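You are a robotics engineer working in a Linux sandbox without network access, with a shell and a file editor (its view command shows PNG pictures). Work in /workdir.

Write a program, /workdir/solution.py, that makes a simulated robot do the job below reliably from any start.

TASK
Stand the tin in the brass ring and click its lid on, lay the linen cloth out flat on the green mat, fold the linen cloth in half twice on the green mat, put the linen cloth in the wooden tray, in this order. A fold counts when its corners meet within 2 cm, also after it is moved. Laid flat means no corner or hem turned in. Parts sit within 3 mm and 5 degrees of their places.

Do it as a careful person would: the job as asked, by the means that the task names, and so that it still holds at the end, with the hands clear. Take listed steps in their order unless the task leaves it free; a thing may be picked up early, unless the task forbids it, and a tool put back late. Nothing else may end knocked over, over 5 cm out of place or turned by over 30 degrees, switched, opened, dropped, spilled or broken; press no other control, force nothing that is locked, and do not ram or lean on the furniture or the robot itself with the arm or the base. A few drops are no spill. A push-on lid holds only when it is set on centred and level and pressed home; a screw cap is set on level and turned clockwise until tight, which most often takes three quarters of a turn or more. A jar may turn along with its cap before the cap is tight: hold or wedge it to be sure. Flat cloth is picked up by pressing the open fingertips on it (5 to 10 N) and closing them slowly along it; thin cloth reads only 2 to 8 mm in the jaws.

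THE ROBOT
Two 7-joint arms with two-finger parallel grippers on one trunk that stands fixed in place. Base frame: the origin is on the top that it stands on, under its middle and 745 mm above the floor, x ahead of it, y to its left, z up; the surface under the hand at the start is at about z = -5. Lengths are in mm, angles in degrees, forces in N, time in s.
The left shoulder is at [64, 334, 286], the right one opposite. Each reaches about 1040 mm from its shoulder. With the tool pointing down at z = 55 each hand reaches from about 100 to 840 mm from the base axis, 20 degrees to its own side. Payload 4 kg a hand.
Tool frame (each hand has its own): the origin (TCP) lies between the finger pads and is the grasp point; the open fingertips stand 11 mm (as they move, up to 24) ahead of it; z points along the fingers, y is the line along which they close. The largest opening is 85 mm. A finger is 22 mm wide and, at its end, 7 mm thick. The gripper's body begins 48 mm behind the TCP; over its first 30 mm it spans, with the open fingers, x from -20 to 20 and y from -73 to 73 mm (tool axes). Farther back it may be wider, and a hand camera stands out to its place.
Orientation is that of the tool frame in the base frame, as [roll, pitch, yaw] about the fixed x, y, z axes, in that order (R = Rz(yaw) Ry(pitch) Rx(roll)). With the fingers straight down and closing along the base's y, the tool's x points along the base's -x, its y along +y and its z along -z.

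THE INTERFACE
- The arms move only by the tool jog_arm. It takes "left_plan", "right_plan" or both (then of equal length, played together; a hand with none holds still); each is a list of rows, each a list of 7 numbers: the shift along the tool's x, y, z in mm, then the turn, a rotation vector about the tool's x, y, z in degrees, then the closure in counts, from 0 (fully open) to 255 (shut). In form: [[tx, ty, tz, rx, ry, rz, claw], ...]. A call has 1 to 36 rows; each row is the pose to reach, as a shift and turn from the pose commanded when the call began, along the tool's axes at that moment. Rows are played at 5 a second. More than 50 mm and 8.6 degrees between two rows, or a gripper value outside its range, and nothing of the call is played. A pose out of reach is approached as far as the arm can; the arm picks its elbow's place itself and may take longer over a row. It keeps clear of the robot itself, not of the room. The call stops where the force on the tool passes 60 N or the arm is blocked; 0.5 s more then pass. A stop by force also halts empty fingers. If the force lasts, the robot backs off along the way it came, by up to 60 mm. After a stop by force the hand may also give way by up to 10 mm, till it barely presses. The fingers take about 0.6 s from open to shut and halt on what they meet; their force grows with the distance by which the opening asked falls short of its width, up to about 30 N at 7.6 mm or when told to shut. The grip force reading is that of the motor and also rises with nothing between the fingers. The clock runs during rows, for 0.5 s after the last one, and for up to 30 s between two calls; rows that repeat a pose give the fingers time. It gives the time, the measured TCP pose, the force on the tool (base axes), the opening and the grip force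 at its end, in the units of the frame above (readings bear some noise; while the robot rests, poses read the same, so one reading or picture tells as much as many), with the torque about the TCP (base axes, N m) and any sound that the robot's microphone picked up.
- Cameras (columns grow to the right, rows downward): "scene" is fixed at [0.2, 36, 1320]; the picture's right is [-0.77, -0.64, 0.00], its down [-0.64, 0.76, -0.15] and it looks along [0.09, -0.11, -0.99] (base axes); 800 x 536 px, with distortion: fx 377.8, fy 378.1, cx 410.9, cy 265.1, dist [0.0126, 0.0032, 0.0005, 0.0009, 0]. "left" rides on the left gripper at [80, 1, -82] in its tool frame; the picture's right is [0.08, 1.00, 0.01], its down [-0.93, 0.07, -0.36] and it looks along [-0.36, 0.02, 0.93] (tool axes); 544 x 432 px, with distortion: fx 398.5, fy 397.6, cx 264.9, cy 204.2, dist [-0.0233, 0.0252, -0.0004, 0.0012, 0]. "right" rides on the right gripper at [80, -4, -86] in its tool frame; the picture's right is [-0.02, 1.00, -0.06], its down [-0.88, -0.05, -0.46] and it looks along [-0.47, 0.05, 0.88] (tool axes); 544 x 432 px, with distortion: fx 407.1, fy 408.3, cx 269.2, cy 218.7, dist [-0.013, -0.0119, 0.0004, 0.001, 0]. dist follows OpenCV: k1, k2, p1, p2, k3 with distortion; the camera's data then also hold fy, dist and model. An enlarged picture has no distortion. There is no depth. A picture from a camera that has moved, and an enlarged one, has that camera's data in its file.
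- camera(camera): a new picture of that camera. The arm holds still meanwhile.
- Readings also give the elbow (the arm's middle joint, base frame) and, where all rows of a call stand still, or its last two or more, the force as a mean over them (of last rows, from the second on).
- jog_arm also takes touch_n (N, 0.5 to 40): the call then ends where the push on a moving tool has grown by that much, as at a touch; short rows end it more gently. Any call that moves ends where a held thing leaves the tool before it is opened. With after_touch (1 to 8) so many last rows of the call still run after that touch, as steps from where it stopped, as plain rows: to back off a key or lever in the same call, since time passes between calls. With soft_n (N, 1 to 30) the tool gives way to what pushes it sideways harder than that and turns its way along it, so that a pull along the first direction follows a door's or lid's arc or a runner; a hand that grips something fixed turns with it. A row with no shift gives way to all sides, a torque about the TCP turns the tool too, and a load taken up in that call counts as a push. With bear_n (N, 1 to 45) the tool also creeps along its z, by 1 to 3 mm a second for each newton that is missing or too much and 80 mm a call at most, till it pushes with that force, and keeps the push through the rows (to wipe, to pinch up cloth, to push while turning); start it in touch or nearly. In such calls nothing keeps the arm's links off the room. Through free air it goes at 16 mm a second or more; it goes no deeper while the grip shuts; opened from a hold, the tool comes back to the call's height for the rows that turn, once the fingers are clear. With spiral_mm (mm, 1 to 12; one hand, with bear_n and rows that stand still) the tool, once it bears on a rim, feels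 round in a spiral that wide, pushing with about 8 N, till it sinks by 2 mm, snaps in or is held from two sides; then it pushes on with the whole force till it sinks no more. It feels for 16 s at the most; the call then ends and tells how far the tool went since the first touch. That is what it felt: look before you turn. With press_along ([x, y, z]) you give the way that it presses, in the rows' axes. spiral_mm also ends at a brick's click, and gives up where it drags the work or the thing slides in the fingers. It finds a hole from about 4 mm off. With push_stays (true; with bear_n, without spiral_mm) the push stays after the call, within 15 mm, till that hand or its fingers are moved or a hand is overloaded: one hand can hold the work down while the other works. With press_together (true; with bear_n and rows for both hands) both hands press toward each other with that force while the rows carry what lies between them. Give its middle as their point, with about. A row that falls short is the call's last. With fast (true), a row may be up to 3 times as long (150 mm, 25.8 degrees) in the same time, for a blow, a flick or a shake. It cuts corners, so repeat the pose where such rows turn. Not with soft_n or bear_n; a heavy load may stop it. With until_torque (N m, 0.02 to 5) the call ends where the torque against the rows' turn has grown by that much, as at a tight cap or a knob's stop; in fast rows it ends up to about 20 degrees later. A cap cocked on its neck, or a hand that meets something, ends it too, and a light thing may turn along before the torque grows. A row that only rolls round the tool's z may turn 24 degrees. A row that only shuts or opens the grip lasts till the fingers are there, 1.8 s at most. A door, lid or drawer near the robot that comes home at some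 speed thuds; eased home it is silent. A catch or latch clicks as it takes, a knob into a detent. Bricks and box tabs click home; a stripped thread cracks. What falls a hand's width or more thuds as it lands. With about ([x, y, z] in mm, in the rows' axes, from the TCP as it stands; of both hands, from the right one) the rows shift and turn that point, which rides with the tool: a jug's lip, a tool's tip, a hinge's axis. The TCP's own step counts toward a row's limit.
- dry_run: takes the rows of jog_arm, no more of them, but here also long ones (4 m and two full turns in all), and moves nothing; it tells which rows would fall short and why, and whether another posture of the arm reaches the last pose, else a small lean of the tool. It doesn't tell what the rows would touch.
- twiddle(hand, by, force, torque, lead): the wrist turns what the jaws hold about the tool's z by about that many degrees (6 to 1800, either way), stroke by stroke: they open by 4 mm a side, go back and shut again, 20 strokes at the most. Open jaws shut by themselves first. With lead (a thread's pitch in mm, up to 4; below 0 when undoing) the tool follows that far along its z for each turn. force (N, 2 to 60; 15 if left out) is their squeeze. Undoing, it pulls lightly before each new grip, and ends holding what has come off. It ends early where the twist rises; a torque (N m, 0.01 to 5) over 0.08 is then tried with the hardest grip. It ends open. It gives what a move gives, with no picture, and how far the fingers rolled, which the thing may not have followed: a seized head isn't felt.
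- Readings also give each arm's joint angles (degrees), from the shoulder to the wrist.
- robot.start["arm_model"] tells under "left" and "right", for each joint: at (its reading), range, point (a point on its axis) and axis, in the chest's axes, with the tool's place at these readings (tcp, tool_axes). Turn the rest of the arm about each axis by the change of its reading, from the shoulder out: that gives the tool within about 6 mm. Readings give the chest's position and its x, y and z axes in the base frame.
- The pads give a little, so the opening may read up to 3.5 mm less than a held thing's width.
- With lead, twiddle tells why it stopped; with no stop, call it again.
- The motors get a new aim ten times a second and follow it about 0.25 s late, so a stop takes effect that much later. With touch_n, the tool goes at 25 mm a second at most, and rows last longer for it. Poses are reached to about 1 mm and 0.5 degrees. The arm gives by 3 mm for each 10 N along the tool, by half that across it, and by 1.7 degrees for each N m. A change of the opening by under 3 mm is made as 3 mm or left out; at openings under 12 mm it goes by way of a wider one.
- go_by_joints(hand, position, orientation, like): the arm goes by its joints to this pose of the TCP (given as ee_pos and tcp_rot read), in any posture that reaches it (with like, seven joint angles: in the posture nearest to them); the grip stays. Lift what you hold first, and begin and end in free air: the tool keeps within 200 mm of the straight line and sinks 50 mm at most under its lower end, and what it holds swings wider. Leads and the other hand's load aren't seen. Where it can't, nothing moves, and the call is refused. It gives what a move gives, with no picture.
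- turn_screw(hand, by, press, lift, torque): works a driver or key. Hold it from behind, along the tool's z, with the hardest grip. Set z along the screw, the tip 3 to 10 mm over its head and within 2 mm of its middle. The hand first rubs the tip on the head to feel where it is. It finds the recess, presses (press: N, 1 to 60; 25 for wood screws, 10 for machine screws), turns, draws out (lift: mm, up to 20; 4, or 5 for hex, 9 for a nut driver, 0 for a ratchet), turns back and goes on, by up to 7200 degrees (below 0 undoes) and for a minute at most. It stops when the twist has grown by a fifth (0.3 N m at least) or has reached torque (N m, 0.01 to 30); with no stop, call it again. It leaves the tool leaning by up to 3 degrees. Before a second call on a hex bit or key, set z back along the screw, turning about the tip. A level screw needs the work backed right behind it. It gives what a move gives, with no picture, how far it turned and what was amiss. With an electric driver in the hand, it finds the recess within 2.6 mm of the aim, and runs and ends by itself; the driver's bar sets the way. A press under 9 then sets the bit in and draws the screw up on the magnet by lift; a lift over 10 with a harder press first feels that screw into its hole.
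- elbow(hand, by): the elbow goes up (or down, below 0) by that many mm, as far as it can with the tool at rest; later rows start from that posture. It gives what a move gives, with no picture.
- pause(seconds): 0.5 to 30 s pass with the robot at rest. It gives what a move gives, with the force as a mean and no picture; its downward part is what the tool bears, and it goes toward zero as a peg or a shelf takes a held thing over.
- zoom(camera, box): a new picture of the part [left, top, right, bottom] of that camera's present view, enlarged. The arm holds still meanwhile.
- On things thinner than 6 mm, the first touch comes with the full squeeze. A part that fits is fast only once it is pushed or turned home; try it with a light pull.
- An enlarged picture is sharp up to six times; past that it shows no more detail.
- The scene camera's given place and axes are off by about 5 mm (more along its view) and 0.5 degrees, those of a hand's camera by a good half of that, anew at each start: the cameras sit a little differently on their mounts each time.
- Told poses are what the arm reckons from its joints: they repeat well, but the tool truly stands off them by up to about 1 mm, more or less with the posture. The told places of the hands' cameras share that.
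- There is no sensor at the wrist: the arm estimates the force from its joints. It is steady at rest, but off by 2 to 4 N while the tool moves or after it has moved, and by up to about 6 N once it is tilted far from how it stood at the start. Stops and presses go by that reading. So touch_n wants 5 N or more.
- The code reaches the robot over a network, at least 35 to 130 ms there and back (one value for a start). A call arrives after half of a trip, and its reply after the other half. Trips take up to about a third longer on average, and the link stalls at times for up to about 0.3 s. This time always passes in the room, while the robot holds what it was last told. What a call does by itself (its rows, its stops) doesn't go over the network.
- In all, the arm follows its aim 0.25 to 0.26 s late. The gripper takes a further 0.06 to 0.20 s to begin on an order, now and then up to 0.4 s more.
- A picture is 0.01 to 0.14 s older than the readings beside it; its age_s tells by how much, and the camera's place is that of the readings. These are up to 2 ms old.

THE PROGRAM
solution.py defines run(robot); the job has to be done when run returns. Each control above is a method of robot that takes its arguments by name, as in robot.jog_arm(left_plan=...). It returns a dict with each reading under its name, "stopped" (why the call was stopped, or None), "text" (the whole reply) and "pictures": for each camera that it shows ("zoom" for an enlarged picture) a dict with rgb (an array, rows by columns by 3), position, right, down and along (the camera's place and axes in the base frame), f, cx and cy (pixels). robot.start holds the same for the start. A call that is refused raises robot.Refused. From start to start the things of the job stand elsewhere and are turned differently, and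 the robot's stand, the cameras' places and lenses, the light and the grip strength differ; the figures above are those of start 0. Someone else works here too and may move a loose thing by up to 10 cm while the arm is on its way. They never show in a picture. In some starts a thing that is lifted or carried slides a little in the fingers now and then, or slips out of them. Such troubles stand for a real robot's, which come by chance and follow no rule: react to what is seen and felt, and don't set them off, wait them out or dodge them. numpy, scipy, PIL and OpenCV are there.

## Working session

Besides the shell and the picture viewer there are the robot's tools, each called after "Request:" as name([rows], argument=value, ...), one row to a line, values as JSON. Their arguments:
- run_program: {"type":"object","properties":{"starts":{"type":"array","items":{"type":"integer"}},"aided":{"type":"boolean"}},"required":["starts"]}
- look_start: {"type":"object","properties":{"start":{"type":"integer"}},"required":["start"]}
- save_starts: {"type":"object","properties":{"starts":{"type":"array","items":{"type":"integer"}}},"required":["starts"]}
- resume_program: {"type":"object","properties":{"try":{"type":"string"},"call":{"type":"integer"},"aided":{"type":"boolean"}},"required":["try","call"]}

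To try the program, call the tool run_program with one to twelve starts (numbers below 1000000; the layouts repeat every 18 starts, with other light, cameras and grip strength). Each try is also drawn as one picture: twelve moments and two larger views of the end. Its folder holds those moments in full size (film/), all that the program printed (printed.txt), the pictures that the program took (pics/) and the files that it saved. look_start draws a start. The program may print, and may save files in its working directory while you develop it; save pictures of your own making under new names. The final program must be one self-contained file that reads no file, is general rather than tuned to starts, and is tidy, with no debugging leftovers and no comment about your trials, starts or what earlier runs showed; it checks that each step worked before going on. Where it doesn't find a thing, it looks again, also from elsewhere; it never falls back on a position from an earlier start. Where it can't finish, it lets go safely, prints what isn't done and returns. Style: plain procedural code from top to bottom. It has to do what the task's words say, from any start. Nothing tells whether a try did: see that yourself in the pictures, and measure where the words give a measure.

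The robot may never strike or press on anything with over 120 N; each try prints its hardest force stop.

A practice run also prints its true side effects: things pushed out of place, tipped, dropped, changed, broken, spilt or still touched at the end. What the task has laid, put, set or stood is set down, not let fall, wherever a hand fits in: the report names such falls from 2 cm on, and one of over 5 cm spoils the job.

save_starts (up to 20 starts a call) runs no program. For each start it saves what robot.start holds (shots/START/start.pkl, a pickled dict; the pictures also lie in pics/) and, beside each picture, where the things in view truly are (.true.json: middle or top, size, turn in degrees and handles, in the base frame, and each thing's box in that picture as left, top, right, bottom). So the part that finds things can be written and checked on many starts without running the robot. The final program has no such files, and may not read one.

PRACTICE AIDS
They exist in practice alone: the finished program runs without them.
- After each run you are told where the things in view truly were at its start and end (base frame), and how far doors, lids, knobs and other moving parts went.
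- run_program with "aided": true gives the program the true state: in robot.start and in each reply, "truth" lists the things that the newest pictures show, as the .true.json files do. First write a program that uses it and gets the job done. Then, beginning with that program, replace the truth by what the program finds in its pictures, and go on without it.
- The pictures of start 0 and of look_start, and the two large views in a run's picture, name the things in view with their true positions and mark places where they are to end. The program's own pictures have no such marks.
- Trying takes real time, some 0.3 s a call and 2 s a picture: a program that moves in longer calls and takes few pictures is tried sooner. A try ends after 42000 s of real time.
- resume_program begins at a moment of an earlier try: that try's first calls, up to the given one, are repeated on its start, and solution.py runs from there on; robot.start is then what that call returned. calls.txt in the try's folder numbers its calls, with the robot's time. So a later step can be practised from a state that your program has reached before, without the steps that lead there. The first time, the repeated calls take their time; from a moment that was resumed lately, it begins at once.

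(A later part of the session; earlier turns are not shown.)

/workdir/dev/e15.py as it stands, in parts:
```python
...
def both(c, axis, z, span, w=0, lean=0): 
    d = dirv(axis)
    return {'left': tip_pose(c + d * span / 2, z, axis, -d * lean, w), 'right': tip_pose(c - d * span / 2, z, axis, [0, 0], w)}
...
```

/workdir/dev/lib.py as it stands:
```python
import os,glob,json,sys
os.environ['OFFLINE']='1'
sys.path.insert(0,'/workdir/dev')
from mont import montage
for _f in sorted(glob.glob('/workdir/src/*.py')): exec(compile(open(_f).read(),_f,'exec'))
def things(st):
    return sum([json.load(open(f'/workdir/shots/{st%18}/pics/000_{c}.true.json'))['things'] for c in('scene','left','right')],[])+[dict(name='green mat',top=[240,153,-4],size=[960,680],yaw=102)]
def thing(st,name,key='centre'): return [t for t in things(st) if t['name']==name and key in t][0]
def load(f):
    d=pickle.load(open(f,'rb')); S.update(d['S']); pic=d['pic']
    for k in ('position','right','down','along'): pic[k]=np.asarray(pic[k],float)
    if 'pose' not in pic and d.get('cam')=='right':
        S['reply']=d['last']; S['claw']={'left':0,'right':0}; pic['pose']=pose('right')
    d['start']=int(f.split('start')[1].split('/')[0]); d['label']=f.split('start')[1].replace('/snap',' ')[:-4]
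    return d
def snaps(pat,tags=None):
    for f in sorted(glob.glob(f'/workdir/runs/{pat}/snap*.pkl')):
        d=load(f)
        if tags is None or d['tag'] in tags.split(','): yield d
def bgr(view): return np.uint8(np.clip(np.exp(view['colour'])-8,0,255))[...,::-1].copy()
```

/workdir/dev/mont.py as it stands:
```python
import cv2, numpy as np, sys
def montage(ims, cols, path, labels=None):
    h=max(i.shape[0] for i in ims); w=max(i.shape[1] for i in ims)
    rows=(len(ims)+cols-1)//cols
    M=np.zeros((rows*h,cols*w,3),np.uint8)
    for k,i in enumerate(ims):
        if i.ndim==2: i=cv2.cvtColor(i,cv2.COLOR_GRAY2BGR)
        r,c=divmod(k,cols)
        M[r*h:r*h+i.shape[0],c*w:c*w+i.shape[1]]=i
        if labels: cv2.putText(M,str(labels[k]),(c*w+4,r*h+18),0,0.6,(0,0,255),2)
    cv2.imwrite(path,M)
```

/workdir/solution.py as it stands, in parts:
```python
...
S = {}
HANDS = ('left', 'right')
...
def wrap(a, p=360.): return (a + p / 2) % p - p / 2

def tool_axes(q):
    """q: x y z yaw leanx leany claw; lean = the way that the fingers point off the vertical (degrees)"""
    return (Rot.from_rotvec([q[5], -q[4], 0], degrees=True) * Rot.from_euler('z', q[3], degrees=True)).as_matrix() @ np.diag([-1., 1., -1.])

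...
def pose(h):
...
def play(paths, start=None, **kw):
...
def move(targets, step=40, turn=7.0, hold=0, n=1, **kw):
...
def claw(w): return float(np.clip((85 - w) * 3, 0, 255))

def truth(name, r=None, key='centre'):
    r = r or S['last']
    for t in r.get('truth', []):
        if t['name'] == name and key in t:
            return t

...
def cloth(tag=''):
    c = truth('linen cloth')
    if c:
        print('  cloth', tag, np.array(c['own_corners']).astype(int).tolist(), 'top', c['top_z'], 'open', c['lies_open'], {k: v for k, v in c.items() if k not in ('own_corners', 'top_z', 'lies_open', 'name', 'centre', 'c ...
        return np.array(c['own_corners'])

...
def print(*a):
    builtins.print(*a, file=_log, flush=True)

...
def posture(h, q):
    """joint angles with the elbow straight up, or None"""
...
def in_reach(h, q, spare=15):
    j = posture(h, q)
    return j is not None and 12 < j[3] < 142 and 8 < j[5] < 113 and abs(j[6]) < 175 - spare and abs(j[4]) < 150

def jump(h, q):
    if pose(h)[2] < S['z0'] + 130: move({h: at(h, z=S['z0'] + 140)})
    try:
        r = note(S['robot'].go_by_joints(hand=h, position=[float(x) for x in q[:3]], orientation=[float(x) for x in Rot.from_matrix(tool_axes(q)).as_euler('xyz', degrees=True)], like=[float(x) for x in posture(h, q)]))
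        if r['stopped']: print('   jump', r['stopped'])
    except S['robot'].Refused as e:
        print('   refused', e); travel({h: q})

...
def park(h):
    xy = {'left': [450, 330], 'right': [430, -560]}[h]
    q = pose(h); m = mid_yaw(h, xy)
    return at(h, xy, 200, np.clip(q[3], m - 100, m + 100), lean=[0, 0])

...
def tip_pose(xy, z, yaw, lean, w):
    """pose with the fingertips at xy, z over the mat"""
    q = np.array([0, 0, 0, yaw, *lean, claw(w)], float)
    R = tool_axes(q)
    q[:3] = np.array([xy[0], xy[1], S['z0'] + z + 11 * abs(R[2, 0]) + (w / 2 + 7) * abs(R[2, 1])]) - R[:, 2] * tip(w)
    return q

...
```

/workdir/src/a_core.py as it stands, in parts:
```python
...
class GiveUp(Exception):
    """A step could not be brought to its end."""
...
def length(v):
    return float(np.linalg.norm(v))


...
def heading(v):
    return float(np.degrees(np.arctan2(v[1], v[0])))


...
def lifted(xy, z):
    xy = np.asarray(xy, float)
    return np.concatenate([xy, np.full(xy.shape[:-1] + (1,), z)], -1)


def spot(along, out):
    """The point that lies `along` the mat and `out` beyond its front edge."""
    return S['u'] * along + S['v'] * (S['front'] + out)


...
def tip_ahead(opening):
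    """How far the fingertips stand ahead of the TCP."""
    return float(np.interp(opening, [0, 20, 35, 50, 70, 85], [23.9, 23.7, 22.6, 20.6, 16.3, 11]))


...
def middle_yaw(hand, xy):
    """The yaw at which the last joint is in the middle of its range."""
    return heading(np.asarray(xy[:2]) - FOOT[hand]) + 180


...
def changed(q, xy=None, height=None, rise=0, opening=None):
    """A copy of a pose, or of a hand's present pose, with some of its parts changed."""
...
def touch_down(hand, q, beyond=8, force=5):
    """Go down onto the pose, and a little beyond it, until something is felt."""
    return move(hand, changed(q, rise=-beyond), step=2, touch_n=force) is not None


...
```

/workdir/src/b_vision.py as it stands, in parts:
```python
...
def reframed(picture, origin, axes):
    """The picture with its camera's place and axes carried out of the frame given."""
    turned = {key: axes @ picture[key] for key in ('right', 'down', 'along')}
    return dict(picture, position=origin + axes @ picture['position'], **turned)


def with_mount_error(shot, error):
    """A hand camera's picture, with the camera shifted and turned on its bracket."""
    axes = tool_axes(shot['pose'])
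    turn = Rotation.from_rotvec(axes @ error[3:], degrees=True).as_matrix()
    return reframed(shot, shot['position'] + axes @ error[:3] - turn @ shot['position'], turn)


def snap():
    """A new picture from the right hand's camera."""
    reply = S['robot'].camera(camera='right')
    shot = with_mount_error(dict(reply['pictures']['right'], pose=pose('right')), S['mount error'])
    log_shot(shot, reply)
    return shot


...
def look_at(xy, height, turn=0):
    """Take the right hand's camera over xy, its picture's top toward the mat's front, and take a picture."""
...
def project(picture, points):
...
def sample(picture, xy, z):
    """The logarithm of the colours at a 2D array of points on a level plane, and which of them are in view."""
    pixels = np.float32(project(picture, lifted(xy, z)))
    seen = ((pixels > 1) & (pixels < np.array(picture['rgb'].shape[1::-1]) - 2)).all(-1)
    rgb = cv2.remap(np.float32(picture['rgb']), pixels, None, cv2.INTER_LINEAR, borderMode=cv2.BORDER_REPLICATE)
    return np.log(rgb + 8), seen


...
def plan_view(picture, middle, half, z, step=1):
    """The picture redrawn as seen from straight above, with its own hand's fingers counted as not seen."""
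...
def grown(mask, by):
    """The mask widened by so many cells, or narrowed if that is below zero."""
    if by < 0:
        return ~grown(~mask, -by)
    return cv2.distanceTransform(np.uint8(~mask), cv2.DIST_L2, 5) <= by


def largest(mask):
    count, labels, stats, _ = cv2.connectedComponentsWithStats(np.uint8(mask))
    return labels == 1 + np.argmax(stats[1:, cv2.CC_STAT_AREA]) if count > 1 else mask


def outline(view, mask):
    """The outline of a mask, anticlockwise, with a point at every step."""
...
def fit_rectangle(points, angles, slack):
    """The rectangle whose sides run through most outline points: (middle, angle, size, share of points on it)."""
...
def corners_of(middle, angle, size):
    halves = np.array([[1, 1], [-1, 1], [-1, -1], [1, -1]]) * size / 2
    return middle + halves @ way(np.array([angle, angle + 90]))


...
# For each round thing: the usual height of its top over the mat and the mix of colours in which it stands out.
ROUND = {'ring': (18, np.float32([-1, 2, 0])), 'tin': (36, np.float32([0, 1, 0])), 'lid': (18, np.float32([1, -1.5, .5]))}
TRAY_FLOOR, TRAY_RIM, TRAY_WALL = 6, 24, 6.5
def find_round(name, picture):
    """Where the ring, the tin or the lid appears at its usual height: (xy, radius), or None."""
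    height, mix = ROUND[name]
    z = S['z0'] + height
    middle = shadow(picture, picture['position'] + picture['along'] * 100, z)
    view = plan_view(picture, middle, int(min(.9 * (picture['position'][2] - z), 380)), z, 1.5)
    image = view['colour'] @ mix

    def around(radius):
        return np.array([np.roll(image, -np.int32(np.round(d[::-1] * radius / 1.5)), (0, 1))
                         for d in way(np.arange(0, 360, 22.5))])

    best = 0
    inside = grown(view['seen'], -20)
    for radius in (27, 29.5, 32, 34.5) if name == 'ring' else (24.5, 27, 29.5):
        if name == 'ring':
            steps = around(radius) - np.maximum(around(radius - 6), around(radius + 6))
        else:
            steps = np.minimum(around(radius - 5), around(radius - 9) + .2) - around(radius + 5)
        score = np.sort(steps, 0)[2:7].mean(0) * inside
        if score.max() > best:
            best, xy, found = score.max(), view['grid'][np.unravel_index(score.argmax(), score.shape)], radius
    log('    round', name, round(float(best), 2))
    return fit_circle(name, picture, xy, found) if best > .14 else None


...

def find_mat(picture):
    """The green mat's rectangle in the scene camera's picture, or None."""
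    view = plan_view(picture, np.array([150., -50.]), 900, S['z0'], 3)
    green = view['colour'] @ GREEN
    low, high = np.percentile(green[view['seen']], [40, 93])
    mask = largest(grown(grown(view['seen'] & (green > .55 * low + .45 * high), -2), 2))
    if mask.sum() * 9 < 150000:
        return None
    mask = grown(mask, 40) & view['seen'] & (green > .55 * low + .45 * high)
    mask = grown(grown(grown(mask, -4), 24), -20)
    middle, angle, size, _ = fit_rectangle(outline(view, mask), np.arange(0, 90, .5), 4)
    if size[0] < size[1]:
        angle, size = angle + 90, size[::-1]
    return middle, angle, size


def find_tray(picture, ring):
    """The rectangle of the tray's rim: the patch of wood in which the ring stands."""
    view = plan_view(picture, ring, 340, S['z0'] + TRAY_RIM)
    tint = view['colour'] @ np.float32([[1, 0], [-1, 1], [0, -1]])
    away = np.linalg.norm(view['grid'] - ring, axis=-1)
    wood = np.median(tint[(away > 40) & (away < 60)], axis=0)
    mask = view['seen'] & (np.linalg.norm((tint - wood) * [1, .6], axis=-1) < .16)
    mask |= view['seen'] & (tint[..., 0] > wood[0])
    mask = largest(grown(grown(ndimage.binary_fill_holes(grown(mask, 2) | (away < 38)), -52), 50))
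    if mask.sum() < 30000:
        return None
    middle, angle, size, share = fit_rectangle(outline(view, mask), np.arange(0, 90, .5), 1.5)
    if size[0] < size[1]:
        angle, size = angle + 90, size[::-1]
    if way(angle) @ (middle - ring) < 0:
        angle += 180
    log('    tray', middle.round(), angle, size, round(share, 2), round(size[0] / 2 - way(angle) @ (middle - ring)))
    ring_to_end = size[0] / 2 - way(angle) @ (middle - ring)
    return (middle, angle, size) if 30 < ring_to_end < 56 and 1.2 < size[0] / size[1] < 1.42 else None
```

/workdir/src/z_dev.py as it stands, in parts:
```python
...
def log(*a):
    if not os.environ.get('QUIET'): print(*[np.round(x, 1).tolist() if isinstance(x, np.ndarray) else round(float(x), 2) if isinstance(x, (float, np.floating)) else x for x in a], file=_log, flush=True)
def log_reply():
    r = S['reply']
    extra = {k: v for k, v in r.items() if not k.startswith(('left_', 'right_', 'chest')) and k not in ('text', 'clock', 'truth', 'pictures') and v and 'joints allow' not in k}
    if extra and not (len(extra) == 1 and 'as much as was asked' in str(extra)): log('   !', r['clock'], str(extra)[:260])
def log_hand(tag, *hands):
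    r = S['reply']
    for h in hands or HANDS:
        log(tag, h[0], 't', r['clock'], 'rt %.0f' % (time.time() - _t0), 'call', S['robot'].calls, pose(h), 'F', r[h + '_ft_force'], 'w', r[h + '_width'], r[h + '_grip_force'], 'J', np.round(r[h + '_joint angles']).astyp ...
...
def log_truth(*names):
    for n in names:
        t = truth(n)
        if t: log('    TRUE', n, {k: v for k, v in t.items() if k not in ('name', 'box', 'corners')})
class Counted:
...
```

```bash
cd /workdir; python3 - <<'E'
import re
p='src/b_vision.py'; s=open(p).read()
s=s.replace("""            steps = np.minimum(around(radius - 5), around(radius - 9) + .2) - around(radius + 5)
""","""            steps = (np.minimum(around(radius - 5), around(radius - 9) + .2)
                     - np.maximum(around(radius + 5), around(radius + 13)))
""").replace("np.float32([1, -1.5, .5])","np.float32([1, -1.7, .7])").replace("best > .14","best > .18")
a=s.index("def find_mat"); b=s.index("def find_tray")
s=s[:a]+'''def find_mat(picture):
    """The direction of the green mat's long sides and the points of the mat that are in view, or None."""
    view = plan_view(picture, np.array([150., -50.]), 900, S['z0'], 3)
    green = view['colour'][..., 1] - view['colour'][..., 0]
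    near = view['seen'] & (np.linalg.norm(view['grid'] - [150, -50], axis=-1) < 200)
    mat, rest = np.percentile(green[near], 60), np.percentile(green[view['seen']], 45)
    mask = grown(grown(view['seen'] & (green > .4 * rest + .6 * mat), -4), 4)
    mask &= largest(grown(mask, 12))
    if mat - rest < .08 or mask.sum() * view['step'] ** 2 < 150000:
        return None
    angle = fit_rectangle(outline(view, grown(grown(mask, 20), -20)), np.arange(0, 90, .5), 4)[1]
    points = view['grid'][mask]
    return max(angle, angle + 90, key=lambda a: np.std(points @ way(a))), points


def find_mat_edge(picture, point, outward):
    """The exact line of one of the mat's edges near a guess: a point on it and its outward direction."""
    along, out = np.arange(-260, 261, 4.)[:, None, None], np.arange(-45, 46.)
    best = -1
    for angle in heading(outward) + np.arange(-2, 2.1, .25):
        colour, seen = sample(picture, point + along * way(angle + 90) + out[:, None] * way(angle), S['z0'])
        drop = -ndimage.gaussian_filter1d(colour[..., 1] - colour[..., 0], 1.5, axis=1, order=1)
        drop = (np.clip(drop, -.1, .1) * seen).sum(0)
        if drop.max() > best:
            best, line = drop.max(), (point + out[drop.argmax()] * way(angle), way(angle))
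    return line


'''+s[b:]
open(p,'w').write(s)
E
cat > src/c_tin.py <<'E'
# ---------------------------------------------------------------- getting to know the table

def survey_mat():
    """Find the mat with the scene camera and feel for its height."""
    park('left')
    found = find_mat(S['robot'].camera(camera='scene')['pictures']['scene'])
    if found is None:
        jump('right', np.array([520., -330, 300, 180, 0, 0, 0]))
        found = find_mat(S['robot'].camera(camera='scene')['pictures']['scene'])
    if found is None:
        raise GiveUp('the green mat was not found')
    angle, points = found
    S['v'] = way(wrap(angle + 90, 180))
    S['u'] = way(heading(S['v']) + 90)
    S['back'], S['front'] = np.percentile(points @ S['v'], [.3, 99.7])
    S['end'], S['far end'] = np.percentile(points @ S['u'], [.3, 99.7])
    bare = spot(S['end'] + 300, -200)
    q = tip_pose(bare, 0, middle_yaw('right', bare), 0)
    jump('right', changed(q, height=150))
    move('right', changed(q, rise=40), changed(q, rise=22), step=25)
    if not touch_down('right', q, beyond=25):
        raise GiveUp('the mat was not felt')
    S['z0'] = pose('right')[2] - tip_ahead(0)
    log('mat', heading(S['u']), S['front'], S['end'], S['z0'])


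def search(name, guesses):
    """Look for a round thing at the places given, and then all over the table's reachable part."""
    elsewhere = [spot(S['end'] + along, out) for along in (-50, 250, -250) for out in (-130, -380)]
    for xy in list(guesses) + elsewhere:
        found = find_round(name, look_at(xy, 420))
        if found is not None:
            return found[0]
    raise GiveUp('the %s was not found' % name)


def locate(name, guess):
    """The middle and the radius of a round thing, measured from close above it."""
    for _ in range(4):
        found = find_round(name, look_at(guess, 230))
        if found is not None and length(found[0] - guess) < 15:
            log('  at', name, *found); log_truth('wax tin', 'tin lid')
            return found
        guess = search(name, [guess]) if found is None else found[0]
    raise GiveUp('the %s could not be made out' % name)


def calibrate_camera():
    """Find how the right hand's camera sits on its bracket from views of the ring and the lid from several sides."""
    for _ in range(3):
        ring = search('ring', [])
        sights = []
        for height, turn, aside in ((520, 0, 80), (230, 0, 60), (230, -90, 0), (230, -180, 60), (420, -180, 80)):
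            shot = look_at(ring + S['u'] * aside, height, turn)
            sights += [(shot, k, found[0]) for k, name in enumerate(('ring', 'lid'))
                       if (found := find_round(name, shot)) is not None]
        z = S['z0'] + ROUND['ring'][0]
        start = [np.median([xy for _, k, xy in sights if k == n] or [ring], axis=0) for n in (0, 1)]
        sights = [(shot, k, xy) for shot, k, xy in sights if length(xy - start[k]) < 25]

        def misfit(x):
            places = x[6:].reshape(2, 3)
            off = [(project(with_mount_error(shot, x[:6]), places[k]) - project(shot, lifted(xy, z)))
                   * (shot['position'][2] - z) / shot['f'] / .5 for shot, k, xy in sights]
            return np.concatenate([*off, x[:3] / 3, x[3:6] / .3, (places[:, 2] - z) / 2])

        fit = least_squares(misfit, np.r_[np.zeros(6), lifted(start, z).ravel()], loss='soft_l1', f_scale=2)
        log('calibration', len(sights), fit.x[:6].round(2).tolist(), fit.x[6:], fit.fun[:-8] / 2)
        if len(sights) >= 5 and np.abs(fit.fun).max() < 6:
            S['mount error'] = fit.x[:6]
            break
    S['ring'] = ring


def survey_tray():
    """Measure the tray, the ring in it and its large bay."""
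    for height, turn in ((420, 0), (460, -30), (380, -90)):
        shot = look_at(S['ring'] + S['u'] * 105, height, turn)
        ring = find_round('ring', shot)
        tray = None if ring is None else find_tray(shot, ring[0])
        if tray is not None:
            middle, angle, size = tray
            small_bay = 2 * (size[0] / 2 - way(angle) @ (middle - ring[0])) - TRAY_WALL
            S['ring'], S['tray'] = ring[0], tray
            S['bay'] = middle + way(angle) * small_bay / 2, angle, size - [small_bay, 0] - 2 * TRAY_WALL
            log('bay', *S['bay'], truth('wooden tray', 'top'))
            return
        S['ring'] = search('ring', [S['ring']])
    raise GiveUp('the tray was not found')


def survey_edges():
    """Measure the mat's front edge and its end with the hand camera, and choose where to work on the cloth."""
    tray_end = (corners_of(*S['tray']) @ S['u']).max()
    edge, end = spot(tray_end + 200, 0), spot(S['end'], -450)
    edge, S['v'] = find_mat_edge(look_at(edge - S['v'] * 120, 480), edge, S['v'])
    S['u'] = way(heading(S['v']) + 90)
    end = find_mat_edge(look_at(end + S['v'] * 90, 480), end, -S['u'])[0]
    S['front'], S['end'] = edge @ S['v'], end @ S['u']
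    log('mat', heading(S['u']), S['front'], S['end'], S['z0'])


# ---------------------------------------------------------------- the tin and its lid

def tray_walls():
    """Points along the tray's walls and its divider."""
    points = []
    for box in (corners_of(*S['tray']), corners_of(*S['bay'])):
        points += [np.linspace(a, b, 60) for a, b in zip(box, np.roll(box, 1, 0))]
    return np.concatenate(points)


def plan_transfer(xy, radius, obstacles):
    """Poses to take a round thing and to hold it level over the ring, with room for the fingers at both."""
    gap = 2 * radius + 16
    options = []
    for tilt in range(-24, 25, 2):
        for end_yaw in S['tray'][1] + 180 * np.arange(-2, 3):
            ends = [tip_pose(S['ring'], height, end_yaw, 2 * radius, way(end_yaw) * tilt) for height in (15, 130)]
            if not all(in_reach('right', q) and posture('right', q)[3] > 28 for q in ends):
                continue
            for turn in range(-90, 91, 10):
                yaw = end_yaw + turn
                if not all(in_reach('right', tip_pose(xy, height, yaw, gap, way(yaw) * tilt)) for height in (0, 130)):
                    continue
                off = np.abs((obstacles - xy) @ way(np.array([yaw, yaw + 90])).T) - [11, gap / 2 + 12]
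                room = off.max(1).min()
                options.append((abs(tilt) + abs(turn) / 10 + 3 * max(6 - room, 0) + abs(end_yaw - 180) / 60,
                                yaw, end_yaw, tilt))
    if not options:
        raise GiveUp('the ring is out of reach')
    return (gap, *min(options)[1:])


def take_to_ring(name, xy, radius, obstacles, grip_height, seat):
    """Grip a round thing so high above its foot, and press it into its seat in the ring. True if it got there."""
    gap, yaw, end_yaw, tilt = plan_transfer(xy, radius, obstacles)
    log('take', name, gap, yaw, end_yaw, tilt)
    down = tip_pose(xy, 0, yaw, gap, way(yaw) * tilt)
    jump('right', changed(down, rise=115, opening=85))
    move('right', changed(down, rise=55, opening=85))
    still = find_round(name, snap())
    if still is None or length(still[0] - xy) > 7:
        log('moved', still)
        return False
    if move('right', changed(down, rise=42), changed(down, rise=13), step=5, touch_n=12):
        return False
    touch_down('right', down)
    floor = pose('right')[2] - down[2]
    grip = tip_pose(xy, floor + grip_height, yaw, 2 * radius, way(yaw) * tilt)
    play({'right': [changed(grip, opening=w) for w in (gap, gap, 2 * radius + 6, 2 * radius, 2 * radius - 12)]})
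    log_hand('gripped %.1f' % floor, 'right')
    if abs(opening('right') - 2 * radius) > 7:
        move('right', changed('right', opening=gap))
        return False
    home = changed(tip_pose(S['ring'], seat + grip_height, end_yaw, 2 * radius, way(end_yaw) * tilt),
                   opening=2 * radius - 12)
    clear = max(TRAY_RIM + 8, seat + 16) - seat
    over = changed(home, rise=clear)
    up = changed('right', rise=over[2] - pose('right')[2])
    move('right', up, up, over, over, changed(home, rise=16), step=20)
    log_hand('over', 'right')
    if abs(opening('right') - 2 * radius) < 7:
        touch_down('right', home)
        log_hand('touched %.1f' % (pose('right')[2] - home[2]), 'right')
        downward = (tool_axes(home).T @ [0, 0, -1]).tolist()
        if pose('right')[2] - home[2] > 3 or name == 'lid':
            play({'right': [pose('right')] * 5}, bear_n=25 if name == 'lid' else 10, spiral_mm=6, press_along=downward)
        log_hand('seated %.1f' % (pose('right')[2] - home[2]), 'right'); log(S['reply']['text'][-300:])
    S['clicked'] = 'click' in S['reply']['text']
    arrived = abs(opening('right') - 2 * radius) < 7 and pose('right')[2] - home[2] < 5
    play({'right': [changed('right', opening=w) for w in (2 * radius + 4, gap, gap)]})
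    return arrived


def stand_tin_in_ring():
    xy = search('tin', [S['tray'][0]])
    for _ in range(6):
        S['ring'] = locate('ring', S['ring'])[0]
        lid = search('lid', [S['tray'][0]])
        xy, radius = locate('tin', xy)
        obstacles = np.vstack([tray_walls(), lid + way(np.arange(0, 360, 10)) * (radius + 2)])
        if take_to_ring('tin', xy, radius, obstacles, 15, TRAY_FLOOR):
            xy, radius = locate('tin', S['ring'])
            if length(xy - S['ring']) < 3:
                S['ring'] = xy
                return
    raise GiveUp('the tin would not go into the ring')


def click_lid_on():
    xy = search('lid', [S['tray'][0]])
    for _ in range(6):
        xy, radius = locate('lid', xy)
        if take_to_ring('lid', xy, radius, tray_walls(), 1.5, 26):
            q = pose('right')
            xy, radius = locate('lid', S['ring'])
            top = tip_pose(xy, 38, q[3], 0, q[4:6])
            jump('right', changed(top, rise=80))
            move('right', changed(top, rise=15))
            touch_down('right', top)
            log_hand('on lid %.1f' % (pose('right')[2] - top[2]), 'right')
            play({'right': [pose('right')] * 8}, bear_n=45, press_along=(tool_axes(q).T @ [0, 0, -1]).tolist())
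            log_hand('pressed %.1f' % (pose('right')[2] - top[2]), 'right'); log(S['reply']['text'][-300:])
            locate('lid', S['ring'])
            return
    raise GiveUp('the lid would not go on')


E
cat > src/y_run.py <<'E'
def wake_up(robot):
    S.update({'robot': robot, 'reply': robot.start, 'z0': 0., 'mount error': np.zeros(6),
              'claw': {hand: claw(robot.start[hand + '_width']) for hand in HANDS},
              'pressed': {hand: 0 for hand in HANDS}})
    q = pose('right')
    S['mount'] = reframed(robot.start['pictures']['right'], -tool_axes(q).T @ q[:3], tool_axes(q).T)


def run(robot):
    robot = Counted(robot)  # dev
    wake_up(robot)
    survey_mat()
    calibrate_camera()
    survey_tray()
    survey_edges()
    stand_tin_in_ring()
    click_lid_on()
E
cat src/*.py > solution.py; cd dev; python3 - <<'E'
from lib import *
pics=[(s,pickle.load(open(f'/workdir/shots/{s}/start.pkl','rb'))['pictures']['scene']) for s in range(18)]+[(d['start'],d['pic']) for d in snaps('020*','scene')]
S['z0']=0
for s,p in pics:
    a,P=find_mat(p); m=thing(s,'green mat','top'); v=way(wrap(a+90,180)); u=way(heading(v)+90); P=P-m['top'][:2]
    print(s,a-m['yaw'],(np.percentile(P@v,[.3,99.7])-[-340,340]).round(),(np.percentile(P@u,[.3,99.7])-[-480,480]).round(),end='; ')
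E
```

```text
0 0.0 [26.  7.] [48.  3.]; 1 0.0 [ 11. -14.] [  9. -19.]; 2 0.0 [16. -6.] [  6. -18.]; 3 -0.5 [ 6. -6.] [  7. -11.]; 4 0.0 [ -2. -83.] [ 6. -6.]; 5 1.0 [19.  2.] [ 7. -8.]; 6 0.5 [26. -1.] [25.  1.]; 7 0.5 [11. -8.] [49. -1.]; 8 0.0 [23.  3.] [ 24. -17.]; 9 0.5 [14.  4.] [14. -2.]; 10 0.5 [ -5. -19.] [ 10. -11.]; 11 0.5 [  4. -55.] [16. -8.]; 12 -0.5 [ 18. -20.] [19. -7.]; 13 0.5 [12. -6.] [  1. -29.]; 14 0.0 [ -2. -17.] [26.  9.]; 15 0.5 [13. -4.] [  6. -19.]; 16 0.0 [ -3. -19.] [13. -6.]; 17 1.0 [17.  2.] [ 22. -11.]; 18 0.0 [13. -2.] [ 13. -11.]; 19 -0.5 [17. -6.] [34.  0.]; 20 1.0 [  2. -10.] [  5. -15.]; 21 0.0 [ -4. -17.] [26.  5.]; 22 -0.5 [ -1. -10.] [ 6. -6.]; 24 0.0 [12. -5.] [20. -3.]; 26 0.0 [22.  4.] [ 39. -15.]; 27 0.5 [11. -2.] [14. -7.]; 28 0.5 [ -9. -16.] [15.  0.]; 31 0.5 [11.  1.] [ -2. -19.]; 34 0.5 [17. -4.] [ 14. -15.]; 35 0.0 [ 7. -2.] [ 18. -28.]; 
```

Request:
run_program(starts=[0,6,17], aided=true)

```text
start 0: the program ran to its end; ended at 184 s after 83 calls; force stops 0; side effects: none; picture: runs/021_start0/film.png
truly, at the start (base frame, mm): wooden tray middle [666.0, -292.0, 7.0], turned 144.0 degrees; wax tin middle [653.0, -318.0, 16.0], turned 144.0 degrees; tin lid middle [590.0, -261.0, 7.0], turned 144.0 degrees; linen cloth middle [444.0, -433.0, 14.0], its own corners [[457.0, -403.0, -5.0], [445.0, -303.0, 8.0], [365.0, -499.0, -5.0], [478.0, -511.0, -5.0]], 28% lying open; green mat top [101.0, -75.0, -5.0], turned 139.0 degrees; wooden tray top [635.0, -269.0, 1.0], turned 144.0 degrees; letter i block middle [655.0, -537.0, 6.0], turned 164.0 degrees; wooden reglet middle [666.0, -614.0, 6.0], turned 139.0 degrees; metal furniture bar middle [660.0, -664.0, 6.0], turned 141.0 degrees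; spring quoin middle [606.0, -728.0, 12.0], turned 87.0 degrees; star block middle [728.0, -530.0, 6.0], turned 172.0 degrees
truly, at the end (base frame, mm): wooden tray middle [668.0, -288.0, 7.0], turned 146.0 degrees; wax tin middle [744.0, -365.0, 16.0], turned 161.0 degrees; tin lid middle [744.0, -365.0, 27.0], turned 143.0 degrees; linen cloth middle [444.0, -433.0, 14.0], its own corners [[457.0, -403.0, -5.0], [445.0, -303.0, 8.0], [365.0, -499.0, -5.0], [478.0, -511.0, -5.0]], 28% lying open; green mat top [101.0, -75.0, -5.0], turned 139.0 degrees; wooden tray top [636.0, -267.0, 1.0], turned 146.0 degrees; star block middle [728.0, -530.0, 6.0], turned 172.0 degrees; letter i block middle [655.0, -537.0, 6.0], turned 164.0 degrees; letter b block middle [808.0, -588.0, 6.0], turned 155.0 degrees; wooden reglet middle [666.0, -614.0, 6.0], turned 139.0 degrees; type chase middle [902.0, -783.0, 7.0], turned 97.0 degrees

start 6: the program ran to its end; ended at 188 s after 82 calls; force stops 0; side effects: none; picture: runs/021_start6/film.png
truly, at the start (base frame, mm): wooden tray middle [743.0, -280.0, 4.0], turned 138.0 degrees; wax tin middle [726.0, -307.0, 13.0], turned 138.0 degrees; tin lid middle [669.0, -240.0, 4.0], turned 138.0 degrees; linen cloth middle [573.0, -529.0, 10.0], its own corners [[606.0, -514.0, -8.0], [633.0, -403.0, 8.0], [483.0, -568.0, -8.0], [584.0, -673.0, -8.0]], 30% lying open; green mat top [176.0, -103.0, -8.0], turned 142.0 degrees; wooden tray top [714.0, -254.0, -2.0], turned 138.0 degrees
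truly, at the end (base frame, mm): wooden tray middle [748.0, -275.0, 4.0], turned 138.0 degrees; wax tin middle [815.0, -365.0, 13.0], turned 153.0 degrees; tin lid middle [815.0, -365.0, 26.0], turned 136.0 degrees; linen cloth middle [573.0, -529.0, 10.0], its own corners [[606.0, -514.0, -8.0], [633.0, -403.0, 8.0], [483.0, -568.0, -8.0], [584.0, -673.0, -8.0]], 30% lying open; green mat top [176.0, -103.0, -8.0], turned 142.0 degrees; wooden tray top [719.0, -248.0, -2.0], turned 138.0 degrees; star block middle [806.0, -513.0, 4.0], turned -166.0 degrees; letter i block middle [749.0, -516.0, 4.0], turned 172.0 degrees; wooden reglet middle [749.0, -591.0, 2.0], turned 148.0 degrees; letter b block middle [906.0, -573.0, 3.0], turned 110.0 degrees; metal furniture bar middle [756.0, -660.0, 2.0], turned 150.0 degrees; spring quoin middle [683.0, -696.0, 9.0], turned 113.0 degrees; type chase middle [927.0, -751.0, 4.0], turned 144.0 degrees

start 17: the program ran to its end; ended at 185 s after 75 calls; force stops 0; side effects: none; picture: runs/021_start17/film.png
truly, at the start (base frame, mm): wooden tray middle [558.0, -339.0, 8.0], turned 97.0 degrees; wax tin middle [530.0, -347.0, 16.0], turned 97.0 degrees; tin lid middle [529.0, -266.0, 8.0], turned 97.0 degrees; linen cloth middle [250.0, -366.0, 13.0], its own corners [[288.0, -373.0, -3.0], [365.0, -292.0, 9.0], [125.0, -330.0, -3.0], [171.0, -448.0, -3.0]], 29% lying open; wooden tray top [553.0, -303.0, 2.0], turned 97.0 degrees; letter i block middle [409.0, -547.0, 8.0], turned 110.0 degrees; metal furniture bar middle [311.0, -607.0, 6.0], turned 95.0 degrees; star block middle [501.0, -634.0, 8.0], turned 142.0 degrees; wooden reglet middle [385.0, -665.0, 6.0], turned 86.0 degrees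; spring quoin middle [230.0, -630.0, 12.0], turned 75.0 degrees; letter b block middle [437.0, -705.0, 7.0], turned 108.0 degrees
truly, at the end (base frame, mm): wooden tray middle [565.0, -337.0, 8.0], turned 98.0 degrees; wax tin middle [560.0, -442.0, 16.0], turned 113.0 degrees; tin lid middle [560.0, -442.0, 27.0], turned 97.0 degrees; linen cloth middle [250.0, -366.0, 13.0], its own corners [[288.0, -373.0, -3.0], [365.0, -292.0, 9.0], [125.0, -330.0, -3.0], [171.0, -448.0, -3.0]], 29% lying open; wooden tray top [560.0, -301.0, 2.0], turned 98.0 degrees; letter i block middle [409.0, -547.0, 8.0], turned 110.0 degrees; star block middle [501.0, -634.0, 8.0], turned 142.0 degrees; wooden reglet middle [385.0, -665.0, 6.0], turned 86.0 degrees; metal furniture bar middle [311.0, -607.0, 6.0], turned 95.0 degrees; letter b block middle [437.0, -705.0, 7.0], turned 108.0 degrees; spring quoin middle [230.0, -630.0, 12.0], turned 75.0 degrees; type chase middle [454.0, -876.0, 7.0], turned 91.0 degrees
```

```bash
cd /workdir; grep -v "snap\|round" runs/021_start6/log.txt | cut -c1-330
```

```text
   ! 19.7 {'stopped': "stopped in row 18 (right hand): the force on the tool changed by as much as was asked; the commanded pose now lies on the row's line, as far along as the tool got", 'stopped in row 18 (right hand)': "the force on the tool changed by as much as was
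mat 142.5 369.85 -655.97 -8.0
calibration 8 [3.93, -1.89, -0.99, -0.04, -0.05, 0.11] [811.2, -368.4, 8.2, 668.6, -238.4, 10.8] [0.1, 0.4, 0.1, 0.0, -0.1, -0.2, -0.0, -0.3, -0.0, 0.3, 0.1, 0.4, -0.4, -0.2, 0.1, -0.3]
    tray [744.0, -278.0] 137.5 [305.0, 235.0] 0.6 42
bay [715.4, -252.0] 137.5 [213.8, 222.0] {'name': 'wooden tray', 'top': [714.0, -254.0, -2.0], 'size': [215.0, 221.0], 'yaw': 138.0}
mat 142.5 365.85 -680.97 -8.0
  at ring [810.8, -368.8] 30.8
    TRUE wax tin {'centre': [726.0, -307.0, 13.0], 'size': [55.0, 55.0, 31.0], 'yaw': 138.0, 'tilt': 0, 'foot_top_z': [-2.0, 29.0]}
    TRUE tin lid {'centre': [669.0, -240.0, 4.0], 'size': [57.0, 57.0, 12.0], 'yaw': 138.0, 'tilt': 0, 'foot_top_z': [-2.0, 10.0]}
  at tin [726.7, -305.1] 26.7
    TRUE wax tin {'centre': [726.0, -307.0, 13.0], 'size': [55.0, 55.0, 31.0], 'yaw': 138.0, 'tilt': 0, 'foot_top_z': [-2.0, 29.0]}
    TRUE tin lid {'centre': [669.0, -240.0, 4.0], 'size': [57.0, 57.0, 12.0], 'yaw': 138.0, 'tilt': 0, 'foot_top_z': [-2.0, 10.0]}
take tin 69.4 137.5 137.5 -14
   ! 89.0 {'stopped': "stopped in row 7 (right hand): the force on the tool changed by as much as was asked; the commanded pose now lies on the row's line, as far along as the tool got", 'stopped in row 7 (right hand)': "the force on the tool changed by as much as was a
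gripped 5.7 r t 91.2 rt 67 call 44 [722.3, -301.9, 34.6, 137.7, 10.4, -9.3, 130.8] F [-0.6, 0.8, 0.2] w 55.3 25.7 J [8, 57, 3, 68, 11, 47, -57]
over r t 93.9 rt 70 call 45 [808.2, -365.6, 51.6, 137.8, 10.3, -9.8, 130.8] F [-0.8, 1.0, 0.8] w 55.3 25.4 J [2, 68, 2, 38, 9, 64, -47]
   ! 97.0 {'stopped': "stopped in row 13 (right hand): the force on the tool changed by as much as was asked; the commanded pose now lies on the row's line, as far along as the tool got", 'stopped in row 13 (right hand)': "the force on the tool changed by as much as was
touched -0.2 r t 97.0 rt 72 call 46 [807.8, -365.4, 34.7, 137.2, 10.3, -9.4, 130.8] F [1.1, 0.7, 1.4] w 55.3 26.0 J [2, 70, 2, 39, 9, 62, -47]
seated -0.2 r t 97.0 rt 72 call 46 [807.8, -365.4, 34.7, 137.2, 10.3, -9.4, 130.8] F [1.1, 0.7, 1.4] w 55.3 26.0 J [2, 70, 2, 39, 9, 62, -47]
about the tool's z of: [140.0, -230.0]
chest position: [-0.1, 0.2, 285.8]
chest axes: [[1.0, 0.0, 0.0], [0.0, 1.0, 0.0], [0.0, 0.0, 1.0]]
stopped in row 13 (right hand): the force on the tool changed by as much as was asked; the commanded pose now lies on the row's line, as far along as the tool got
  at tin [811.0, -368.8] 31.0
    TRUE wax tin {'centre': [811.0, -370.0, 13.0], 'size': [55.0, 55.0, 31.0], 'yaw': 137.0, 'tilt': 0, 'foot_top_z': [-2.0, 29.0]}
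    TRUE tin lid {'centre': [669.0, -240.0, 4.0], 'size': [57.0, 57.0, 12.0], 'yaw': 138.0, 'tilt': 0, 'foot_top_z': [-2.0, 10.0]}
  at lid [668.8, -239.4] 28.74
    TRUE wax tin {'centre': [811.0, -370.0, 13.0], 'size': [55.0, 55.0, 31.0], 'yaw': 137.0, 'tilt': 0, 'foot_top_z': [-2.0, 29.0]}
    TRUE tin lid {'centre': [669.0, -240.0, 4.0], 'size': [57.0, 57.0, 12.0], 'yaw': 138.0, 'tilt': 0, 'foot_top_z': [-2.0, 10.0]}
take lid 73.47 137.5 137.5 -14
   ! 126.4 {'stopped': "stopped in row 7 (right hand): the force on the tool changed by as much as was asked; the commanded pose now lies on the row's line, as far along as the tool got", 'stopped in row 7 (right hand)': "the force on the tool changed by as much as was a
gripped 6.0 r t 128.6 rt 97 call 63 [664.7, -236.0, 20.4, 137.5, 10.1, -9.8, 118.6] F [0.2, 0.5, 1.6] w 56.8 26.3 J [17, 54, 3, 79, 15, 41, -68]
over r t 132.1 rt 101 call 64 [807.3, -365.9, 56.8, 137.5, 10.8, -9.4, 118.6] F [-0.4, 1.1, 0.3] w 56.8 25.6 J [1, 68, 0, 39, 11, 63, -48]
   ! 134.8 {'stopped': "stopped in row 11 (right hand): the force on the tool changed by as much as was asked; the commanded pose now lies on the row's line, as far along as the tool got", 'stopped in row 11 (right hand)': "the force on the tool changed by as much as was
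touched 2.5 r t 134.8 rt 104 call 65 [808.6, -365.9, 43.1, 137.4, 10.3, -9.3, 118.6] F [-1.3, 0.5, 0.9] w 56.8 26.0 J [1, 69, 0, 38, 11, 63, -48]
   ! 151.9 {'the right tool went since the first touch': [4.8, 5.5, -1.3]}
seated 1.0 r t 151.9 rt 133 call 66 [813.7, -360.3, 41.6, 137.5, 10.5, -9.3, 118.6] F [-6.3, 3.8, 8.3] w 56.8 25.8 J [2, 70, 1, 36, 10, 64, -48]
7, 35.8, 9.8, 64.0, -47.5]
right_elbow: [456.0, -324.0, 429.0]
right joints allow a turn about the tool's z of: [140.0, -230.0]
the right tool went since the first touch: [4.8, 5.5, -1.3]
chest position: [-0.2, 0.2, 285.8]
chest axes: [[1.0, 0.0, 0.0002], [0.0, 1.0, -0.0001], [-0.0002, 0.0001, 1.0]]
  at lid [817.9, -363.5] 32.09
    TRUE wax tin {'centre': [817.0, -365.0, 13.0], 'size': [55.0, 55.0, 31.0], 'yaw': 153.0, 'tilt': 0, 'foot_top_z': [-2.0, 29.0]}
    TRUE tin lid {'centre': [817.0, -365.0, 27.0], 'size': [57.0, 57.0, 12.0], 'yaw': 138.0, 'tilt': 0, 'foot_top_z': [21.0, 33.0]}
   ! 175.4 {'stopped': "stopped in row 11 (right hand): the force on the tool changed by as much as was asked; the commanded pose now lies on the row's line, as far along as the tool got", 'stopped in row 11 (right hand)': "the force on the tool changed by as much as was
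on lid 2.8 r t 175.4 rt 151 call 76 [814.0, -359.4, 58.6, 137.7, 10.3, -9.3, 255.0] F [-0.7, 1.7, 2.7] w 0.0 17.2 J [2, 69, 1, 35, 9, 66, -47]
pressed 0.6 r t 177.6 rt 154 call 77 [818.5, -359.2, 56.4, 137.6, 11.5, -9.2, 255.0] F [-17.2, 0.9, 43.4] w 0.0 16.5 J [2, 69, 1, 35, 9, 64, -47]
p_force: 16.5
right_joint angles: [1.8, 69.3, 1.2, 35.4, 9.2, 64.3, -47.1]
right_elbow: [453.9, -323.1, 435.1]
right joints allow a turn about the tool's z of: [140.0, -230.0]
chest position: [-0.4, 0.3, 285.8]
chest axes: [[1.0, 0.0, 0.0011], [0.0, 1.0, -0.0005], [-0.0011, 0.0005, 1.0]]
  at lid [815.1, -363.2] 31.94
    TRUE wax tin {'centre': [815.0, -365.0, 13.0], 'size': [55.0, 55.0, 31.0], 'yaw': 153.0, 'tilt': 0, 'foot_top_z': [-2.0, 29.0]}
    TRUE tin lid {'centre': [815.0, -365.0, 26.0], 'size': [57.0, 57.0, 12.0], 'yaw': 136.0, 'tilt': 0, 'foot_top_z': [19.0, 32.0]}
```

```bash
cd /workdir; sed -i "s/and v and 'joints allow' not in k}/and v and 'joints allow' not in k and not k.startswith('stopped in')}/" src/z_dev.py; for s in 0 17; do grep -v "snap\|round\|as much as was\|^chest\|^right" runs/021_start$s/log.txt | tail -15 | cut -c1-230; done; cat runs/021_start0/calls.txt | tail -22 | cut -c1-200
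```

```text
over r t 130.1 rt 99 call 65 [740.4, -370.5, 57.0, 143.9, -0.1, -0.1, 122.1] F [0.1, -0.7, 0.5] w 54.9 27.0 J [-3, 65, 0, 42, 0, 72, -32]
touched 1.2 r t 133.0 rt 102 call 66 [741.4, -369.9, 42.5, 143.9, 0.0, 0.0, 122.1] F [0.3, -0.2, 0.9] w 54.9 27.2 J [-3, 66, 0, 43, 0, 71, -32]
   ! 150.1 {'the right tool went since the first touch': [4.6, 5.1, -0.5]}
seated 0.6 r t 150.1 rt 131 call 67 [746.3, -364.8, 41.9, 144.0, 0.1, 0.1, 122.1] F [-3.4, 2.0, 9.6] w 54.9 27.3 J [-3, 67, 1, 41, -1, 72, -33]
, 40.8, -1.0, 71.9, -32.6]
the right tool went since the first touch: [4.6, 5.1, -0.5]
  at lid [746.4, -364.2] 31.47
    TRUE wax tin {'centre': [746.0, -365.0, 16.0], 'size': [53.0, 53.0, 30.0], 'yaw': 161.0, 'tilt': 0, 'foot_top_z': [1.0, 31.0]}
    TRUE tin lid {'centre': [746.0, -365.0, 29.0], 'size': [55.0, 55.0, 12.0], 'yaw': 144.0, 'tilt': 0, 'foot_top_z': [23.0, 34.0]}
on lid 1.4 r t 172.6 rt 149 call 77 [747.3, -364.3, 57.9, 143.9, 0.0, 0.0, 255.0] F [1.1, 0.6, 1.1] w 0.0 19.6 J [-3, 66, 1, 40, -1, 74, -33]
pressed -0.6 r t 174.7 rt 152 call 78 [750.2, -364.3, 55.9, 143.9, 0.6, 0.0, 255.0] F [-15.6, 0.6, 44.2] w 0.0 20.3 J [-3, 67, 1, 40, -1, 73, -33]
orce: 20.3
  at lid [744.1, -363.9] 31.35
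    TRUE wax tin {'centre': [744.0, -365.0, 16.0], 'size': [53.0, 53.0, 30.0], 'yaw': 161.0, 'tilt': 0, 'foot_top_z': [1.0, 31.0]}
    TRUE tin lid {'centre': [744.0, -365.0, 27.0], 'size': [55.0, 55.0, 12.0], 'yaw': 143.0, 'tilt': 0, 'foot_top_z': [21.0, 33.0]}
over r t 128.0 rt 99 call 58 [551.5, -443.3, 59.2, 97.6, -0.1, 0.1, 132.7] F [-1.1, 0.2, 0.6] w 52.8 40.3 J [-14, 43, -1, 93, 1, 44, -70]
touched 0.7 r t 130.8 rt 102 call 59 [553.1, -443.4, 44.3, 97.6, -0.1, 0.1, 132.7] F [-0.3, 1.0, 0.7] w 52.8 40.9 J [-14, 44, -1, 93, 1, 42, -70]
   ! 147.9 {'the right tool went since the first touch': [6.5, 0.1, 0.0]}
seated 0.4 r t 147.9 rt 128 call 60 [559.9, -443.4, 44.0, 97.5, 0.4, 0.2, 132.7] F [-0.9, 4.6, 7.3] w 52.8 40.5 J [-13, 45, 0, 92, -1, 43, -69]
.3, 92.2, -0.6, 42.6, -68.9]
the right tool went since the first touch: [6.5, 0.1, 0.0]
  at lid [560.1, -441.7] 29.09
    TRUE wax tin {'centre': [560.0, -442.0, 16.0], 'size': [51.0, 51.0, 29.0], 'yaw': 113.0, 'tilt': 0, 'foot_top_z': [2.0, 30.0]}
    TRUE tin lid {'centre': [560.0, -443.0, 29.0], 'size': [53.0, 53.0, 11.0], 'yaw': 97.0, 'tilt': 0, 'foot_top_z': [23.0, 34.0]}
on lid 0.1 r t 172.0 rt 146 call 69 [560.5, -442.0, 58.1, 97.5, 0.1, -0.1, 255.0] F [-1.0, 0.6, 0.6] w 0.0 30.7 J [-12, 44, 1, 92, -1, 45, -69]
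pressed -2.1 r t 174.1 rt 149 call 70 [561.0, -441.5, 55.9, 97.5, 0.4, -0.0, 255.0] F [-14.8, 3.8, 45.4] w 0.0 31.0 J [-12, 44, 2, 92, -2, 44, -68]
orce: 31.0
  at lid [560.2, -441.4] 28.97
    TRUE wax tin {'centre': [560.0, -442.0, 16.0], 'size': [51.0, 51.0, 29.0], 'yaw': 113.0, 'tilt': 0, 'foot_top_z': [2.0, 30.0]}
    TRUE tin lid {'centre': [560.0, -442.0, 27.0], 'size': [53.0, 53.0, 11.0], 'yaw': 97.0, 'tilt': 0, 'foot_top_z': [22.0, 33.0]}
62 122.5 s jog_arm
63 124.5 s jog_arm
64 126.6 s jog_arm
65 130.1 s jog_arm
66 133.0 s jog_arm
67 150.1 s jog_arm
68 152.1 s jog_arm
69 153.2 s jog_arm
70 159.4 s go_by_joints
71 160.4 s jog_arm
72 160.4 s camera
73 161.2 s jog_arm
74 167.4 s go_by_joints
75 168.9 s jog_arm
76 169.8 s jog_arm
77 172.6 s jog_arm
78 174.7 s jog_arm
79 176.0 s jog_arm
80 176.8 s jog_arm
81 183.0 s go_by_joints
82 184.3 s jog_arm
83 184.3 s camera
```

```bash
cd /workdir; cat >> src/z_dev.py <<'E'
def resume(robot, path):
    S.update(pickle.load(open(path, 'rb'))['S']); S['robot'] = Counted(robot); S['n'] = 0
    r = S['reply'] = robot.start if 'left_width' in robot.start else S['robot'].pause(seconds=.5)
    S['claw'] = {h: (255 if r[h + '_width'] < 10 else claw(r[h + '_width'] - 12) if r[h + '_grip_force'] > 10 else claw(round(r[h + '_width']))) for h in HANDS}
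    S['pressed'] = {h: 0 for h in HANDS}
E
cat > dev/x1.py <<'E'
def run(robot):
    resume(robot, '/workdir/runs/021_start0/snap16.pkl')
    for f in (5, 10, 15, 20, 25, 30, 35, 45):
        play({'right': [pose('right')] * 8}, bear_n=f); log_hand('f%d' % f, 'right'); log([l for l in S['reply']['text'].split('\n') if not l.startswith(('left', 'right', 'chest'))])
    snap(); log_truth('wax tin', 'tin lid')
    move('right', changed('right', rise=6), step=2); log_hand('up', 'right'); snap(); log_truth('wax tin', 'tin lid')
E
cat src/*.py dev/x1.py > solution.py
```

```text
(no output)
```

Request:
resume_program(try="021_start0", call=66, aided=true)

```text
start 0: the program ran to its end; ended at 152 s after 11 calls; force stops 0; side effects: care tray is still touched; wax lid is still touched; picture: runs/022_start0/film.png
truly, at the start (base frame, mm): wooden tray middle [666.0, -292.0, 7.0], turned 144.0 degrees; wax tin middle [653.0, -318.0, 16.0], turned 144.0 degrees; tin lid middle [590.0, -261.0, 7.0], turned 144.0 degrees; linen cloth middle [444.0, -433.0, 14.0], its own corners [[457.0, -403.0, -5.0], [445.0, -303.0, 8.0], [365.0, -499.0, -5.0], [478.0, -511.0, -5.0]], 28% lying open; green mat top [101.0, -75.0, -5.0], turned 139.0 degrees; wooden tray top [635.0, -269.0, 1.0], turned 144.0 degrees; letter i block middle [655.0, -537.0, 6.0], turned 164.0 degrees; wooden reglet middle [666.0, -614.0, 6.0], turned 139.0 degrees; metal furniture bar middle [660.0, -664.0, 6.0], turned 141.0 degrees; spring quoin middle [606.0, -728.0, 12.0], turned 87.0 degrees; star block middle [728.0, -530.0, 6.0], turned 172.0 degrees
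truly, at the end (base frame, mm): wooden tray middle [667.0, -292.0, 7.0], turned 144.0 degrees; wax tin middle [744.0, -370.0, 16.0], turned 144.0 degrees; tin lid middle [744.0, -370.0, 27.0], turned 144.0 degrees; linen cloth middle [444.0, -433.0, 14.0], its own corners [[457.0, -403.0, -5.0], [445.0, -303.0, 8.0], [365.0, -499.0, -5.0], [478.0, -511.0, -5.0]], 28% lying open; green mat top [101.0, -75.0, -5.0], turned 139.0 degrees; wooden tray top [637.0, -269.0, 1.0], turned 144.0 degrees; letter b block middle [808.0, -588.0, 6.0], turned 155.0 degrees; metal furniture bar middle [660.0, -664.0, 6.0], turned 141.0 degrees; spring quoin middle [606.0, -728.0, 12.0], turned 87.0 degrees; type chase middle [902.0, -783.0, 7.0], turned 97.0 degrees
```

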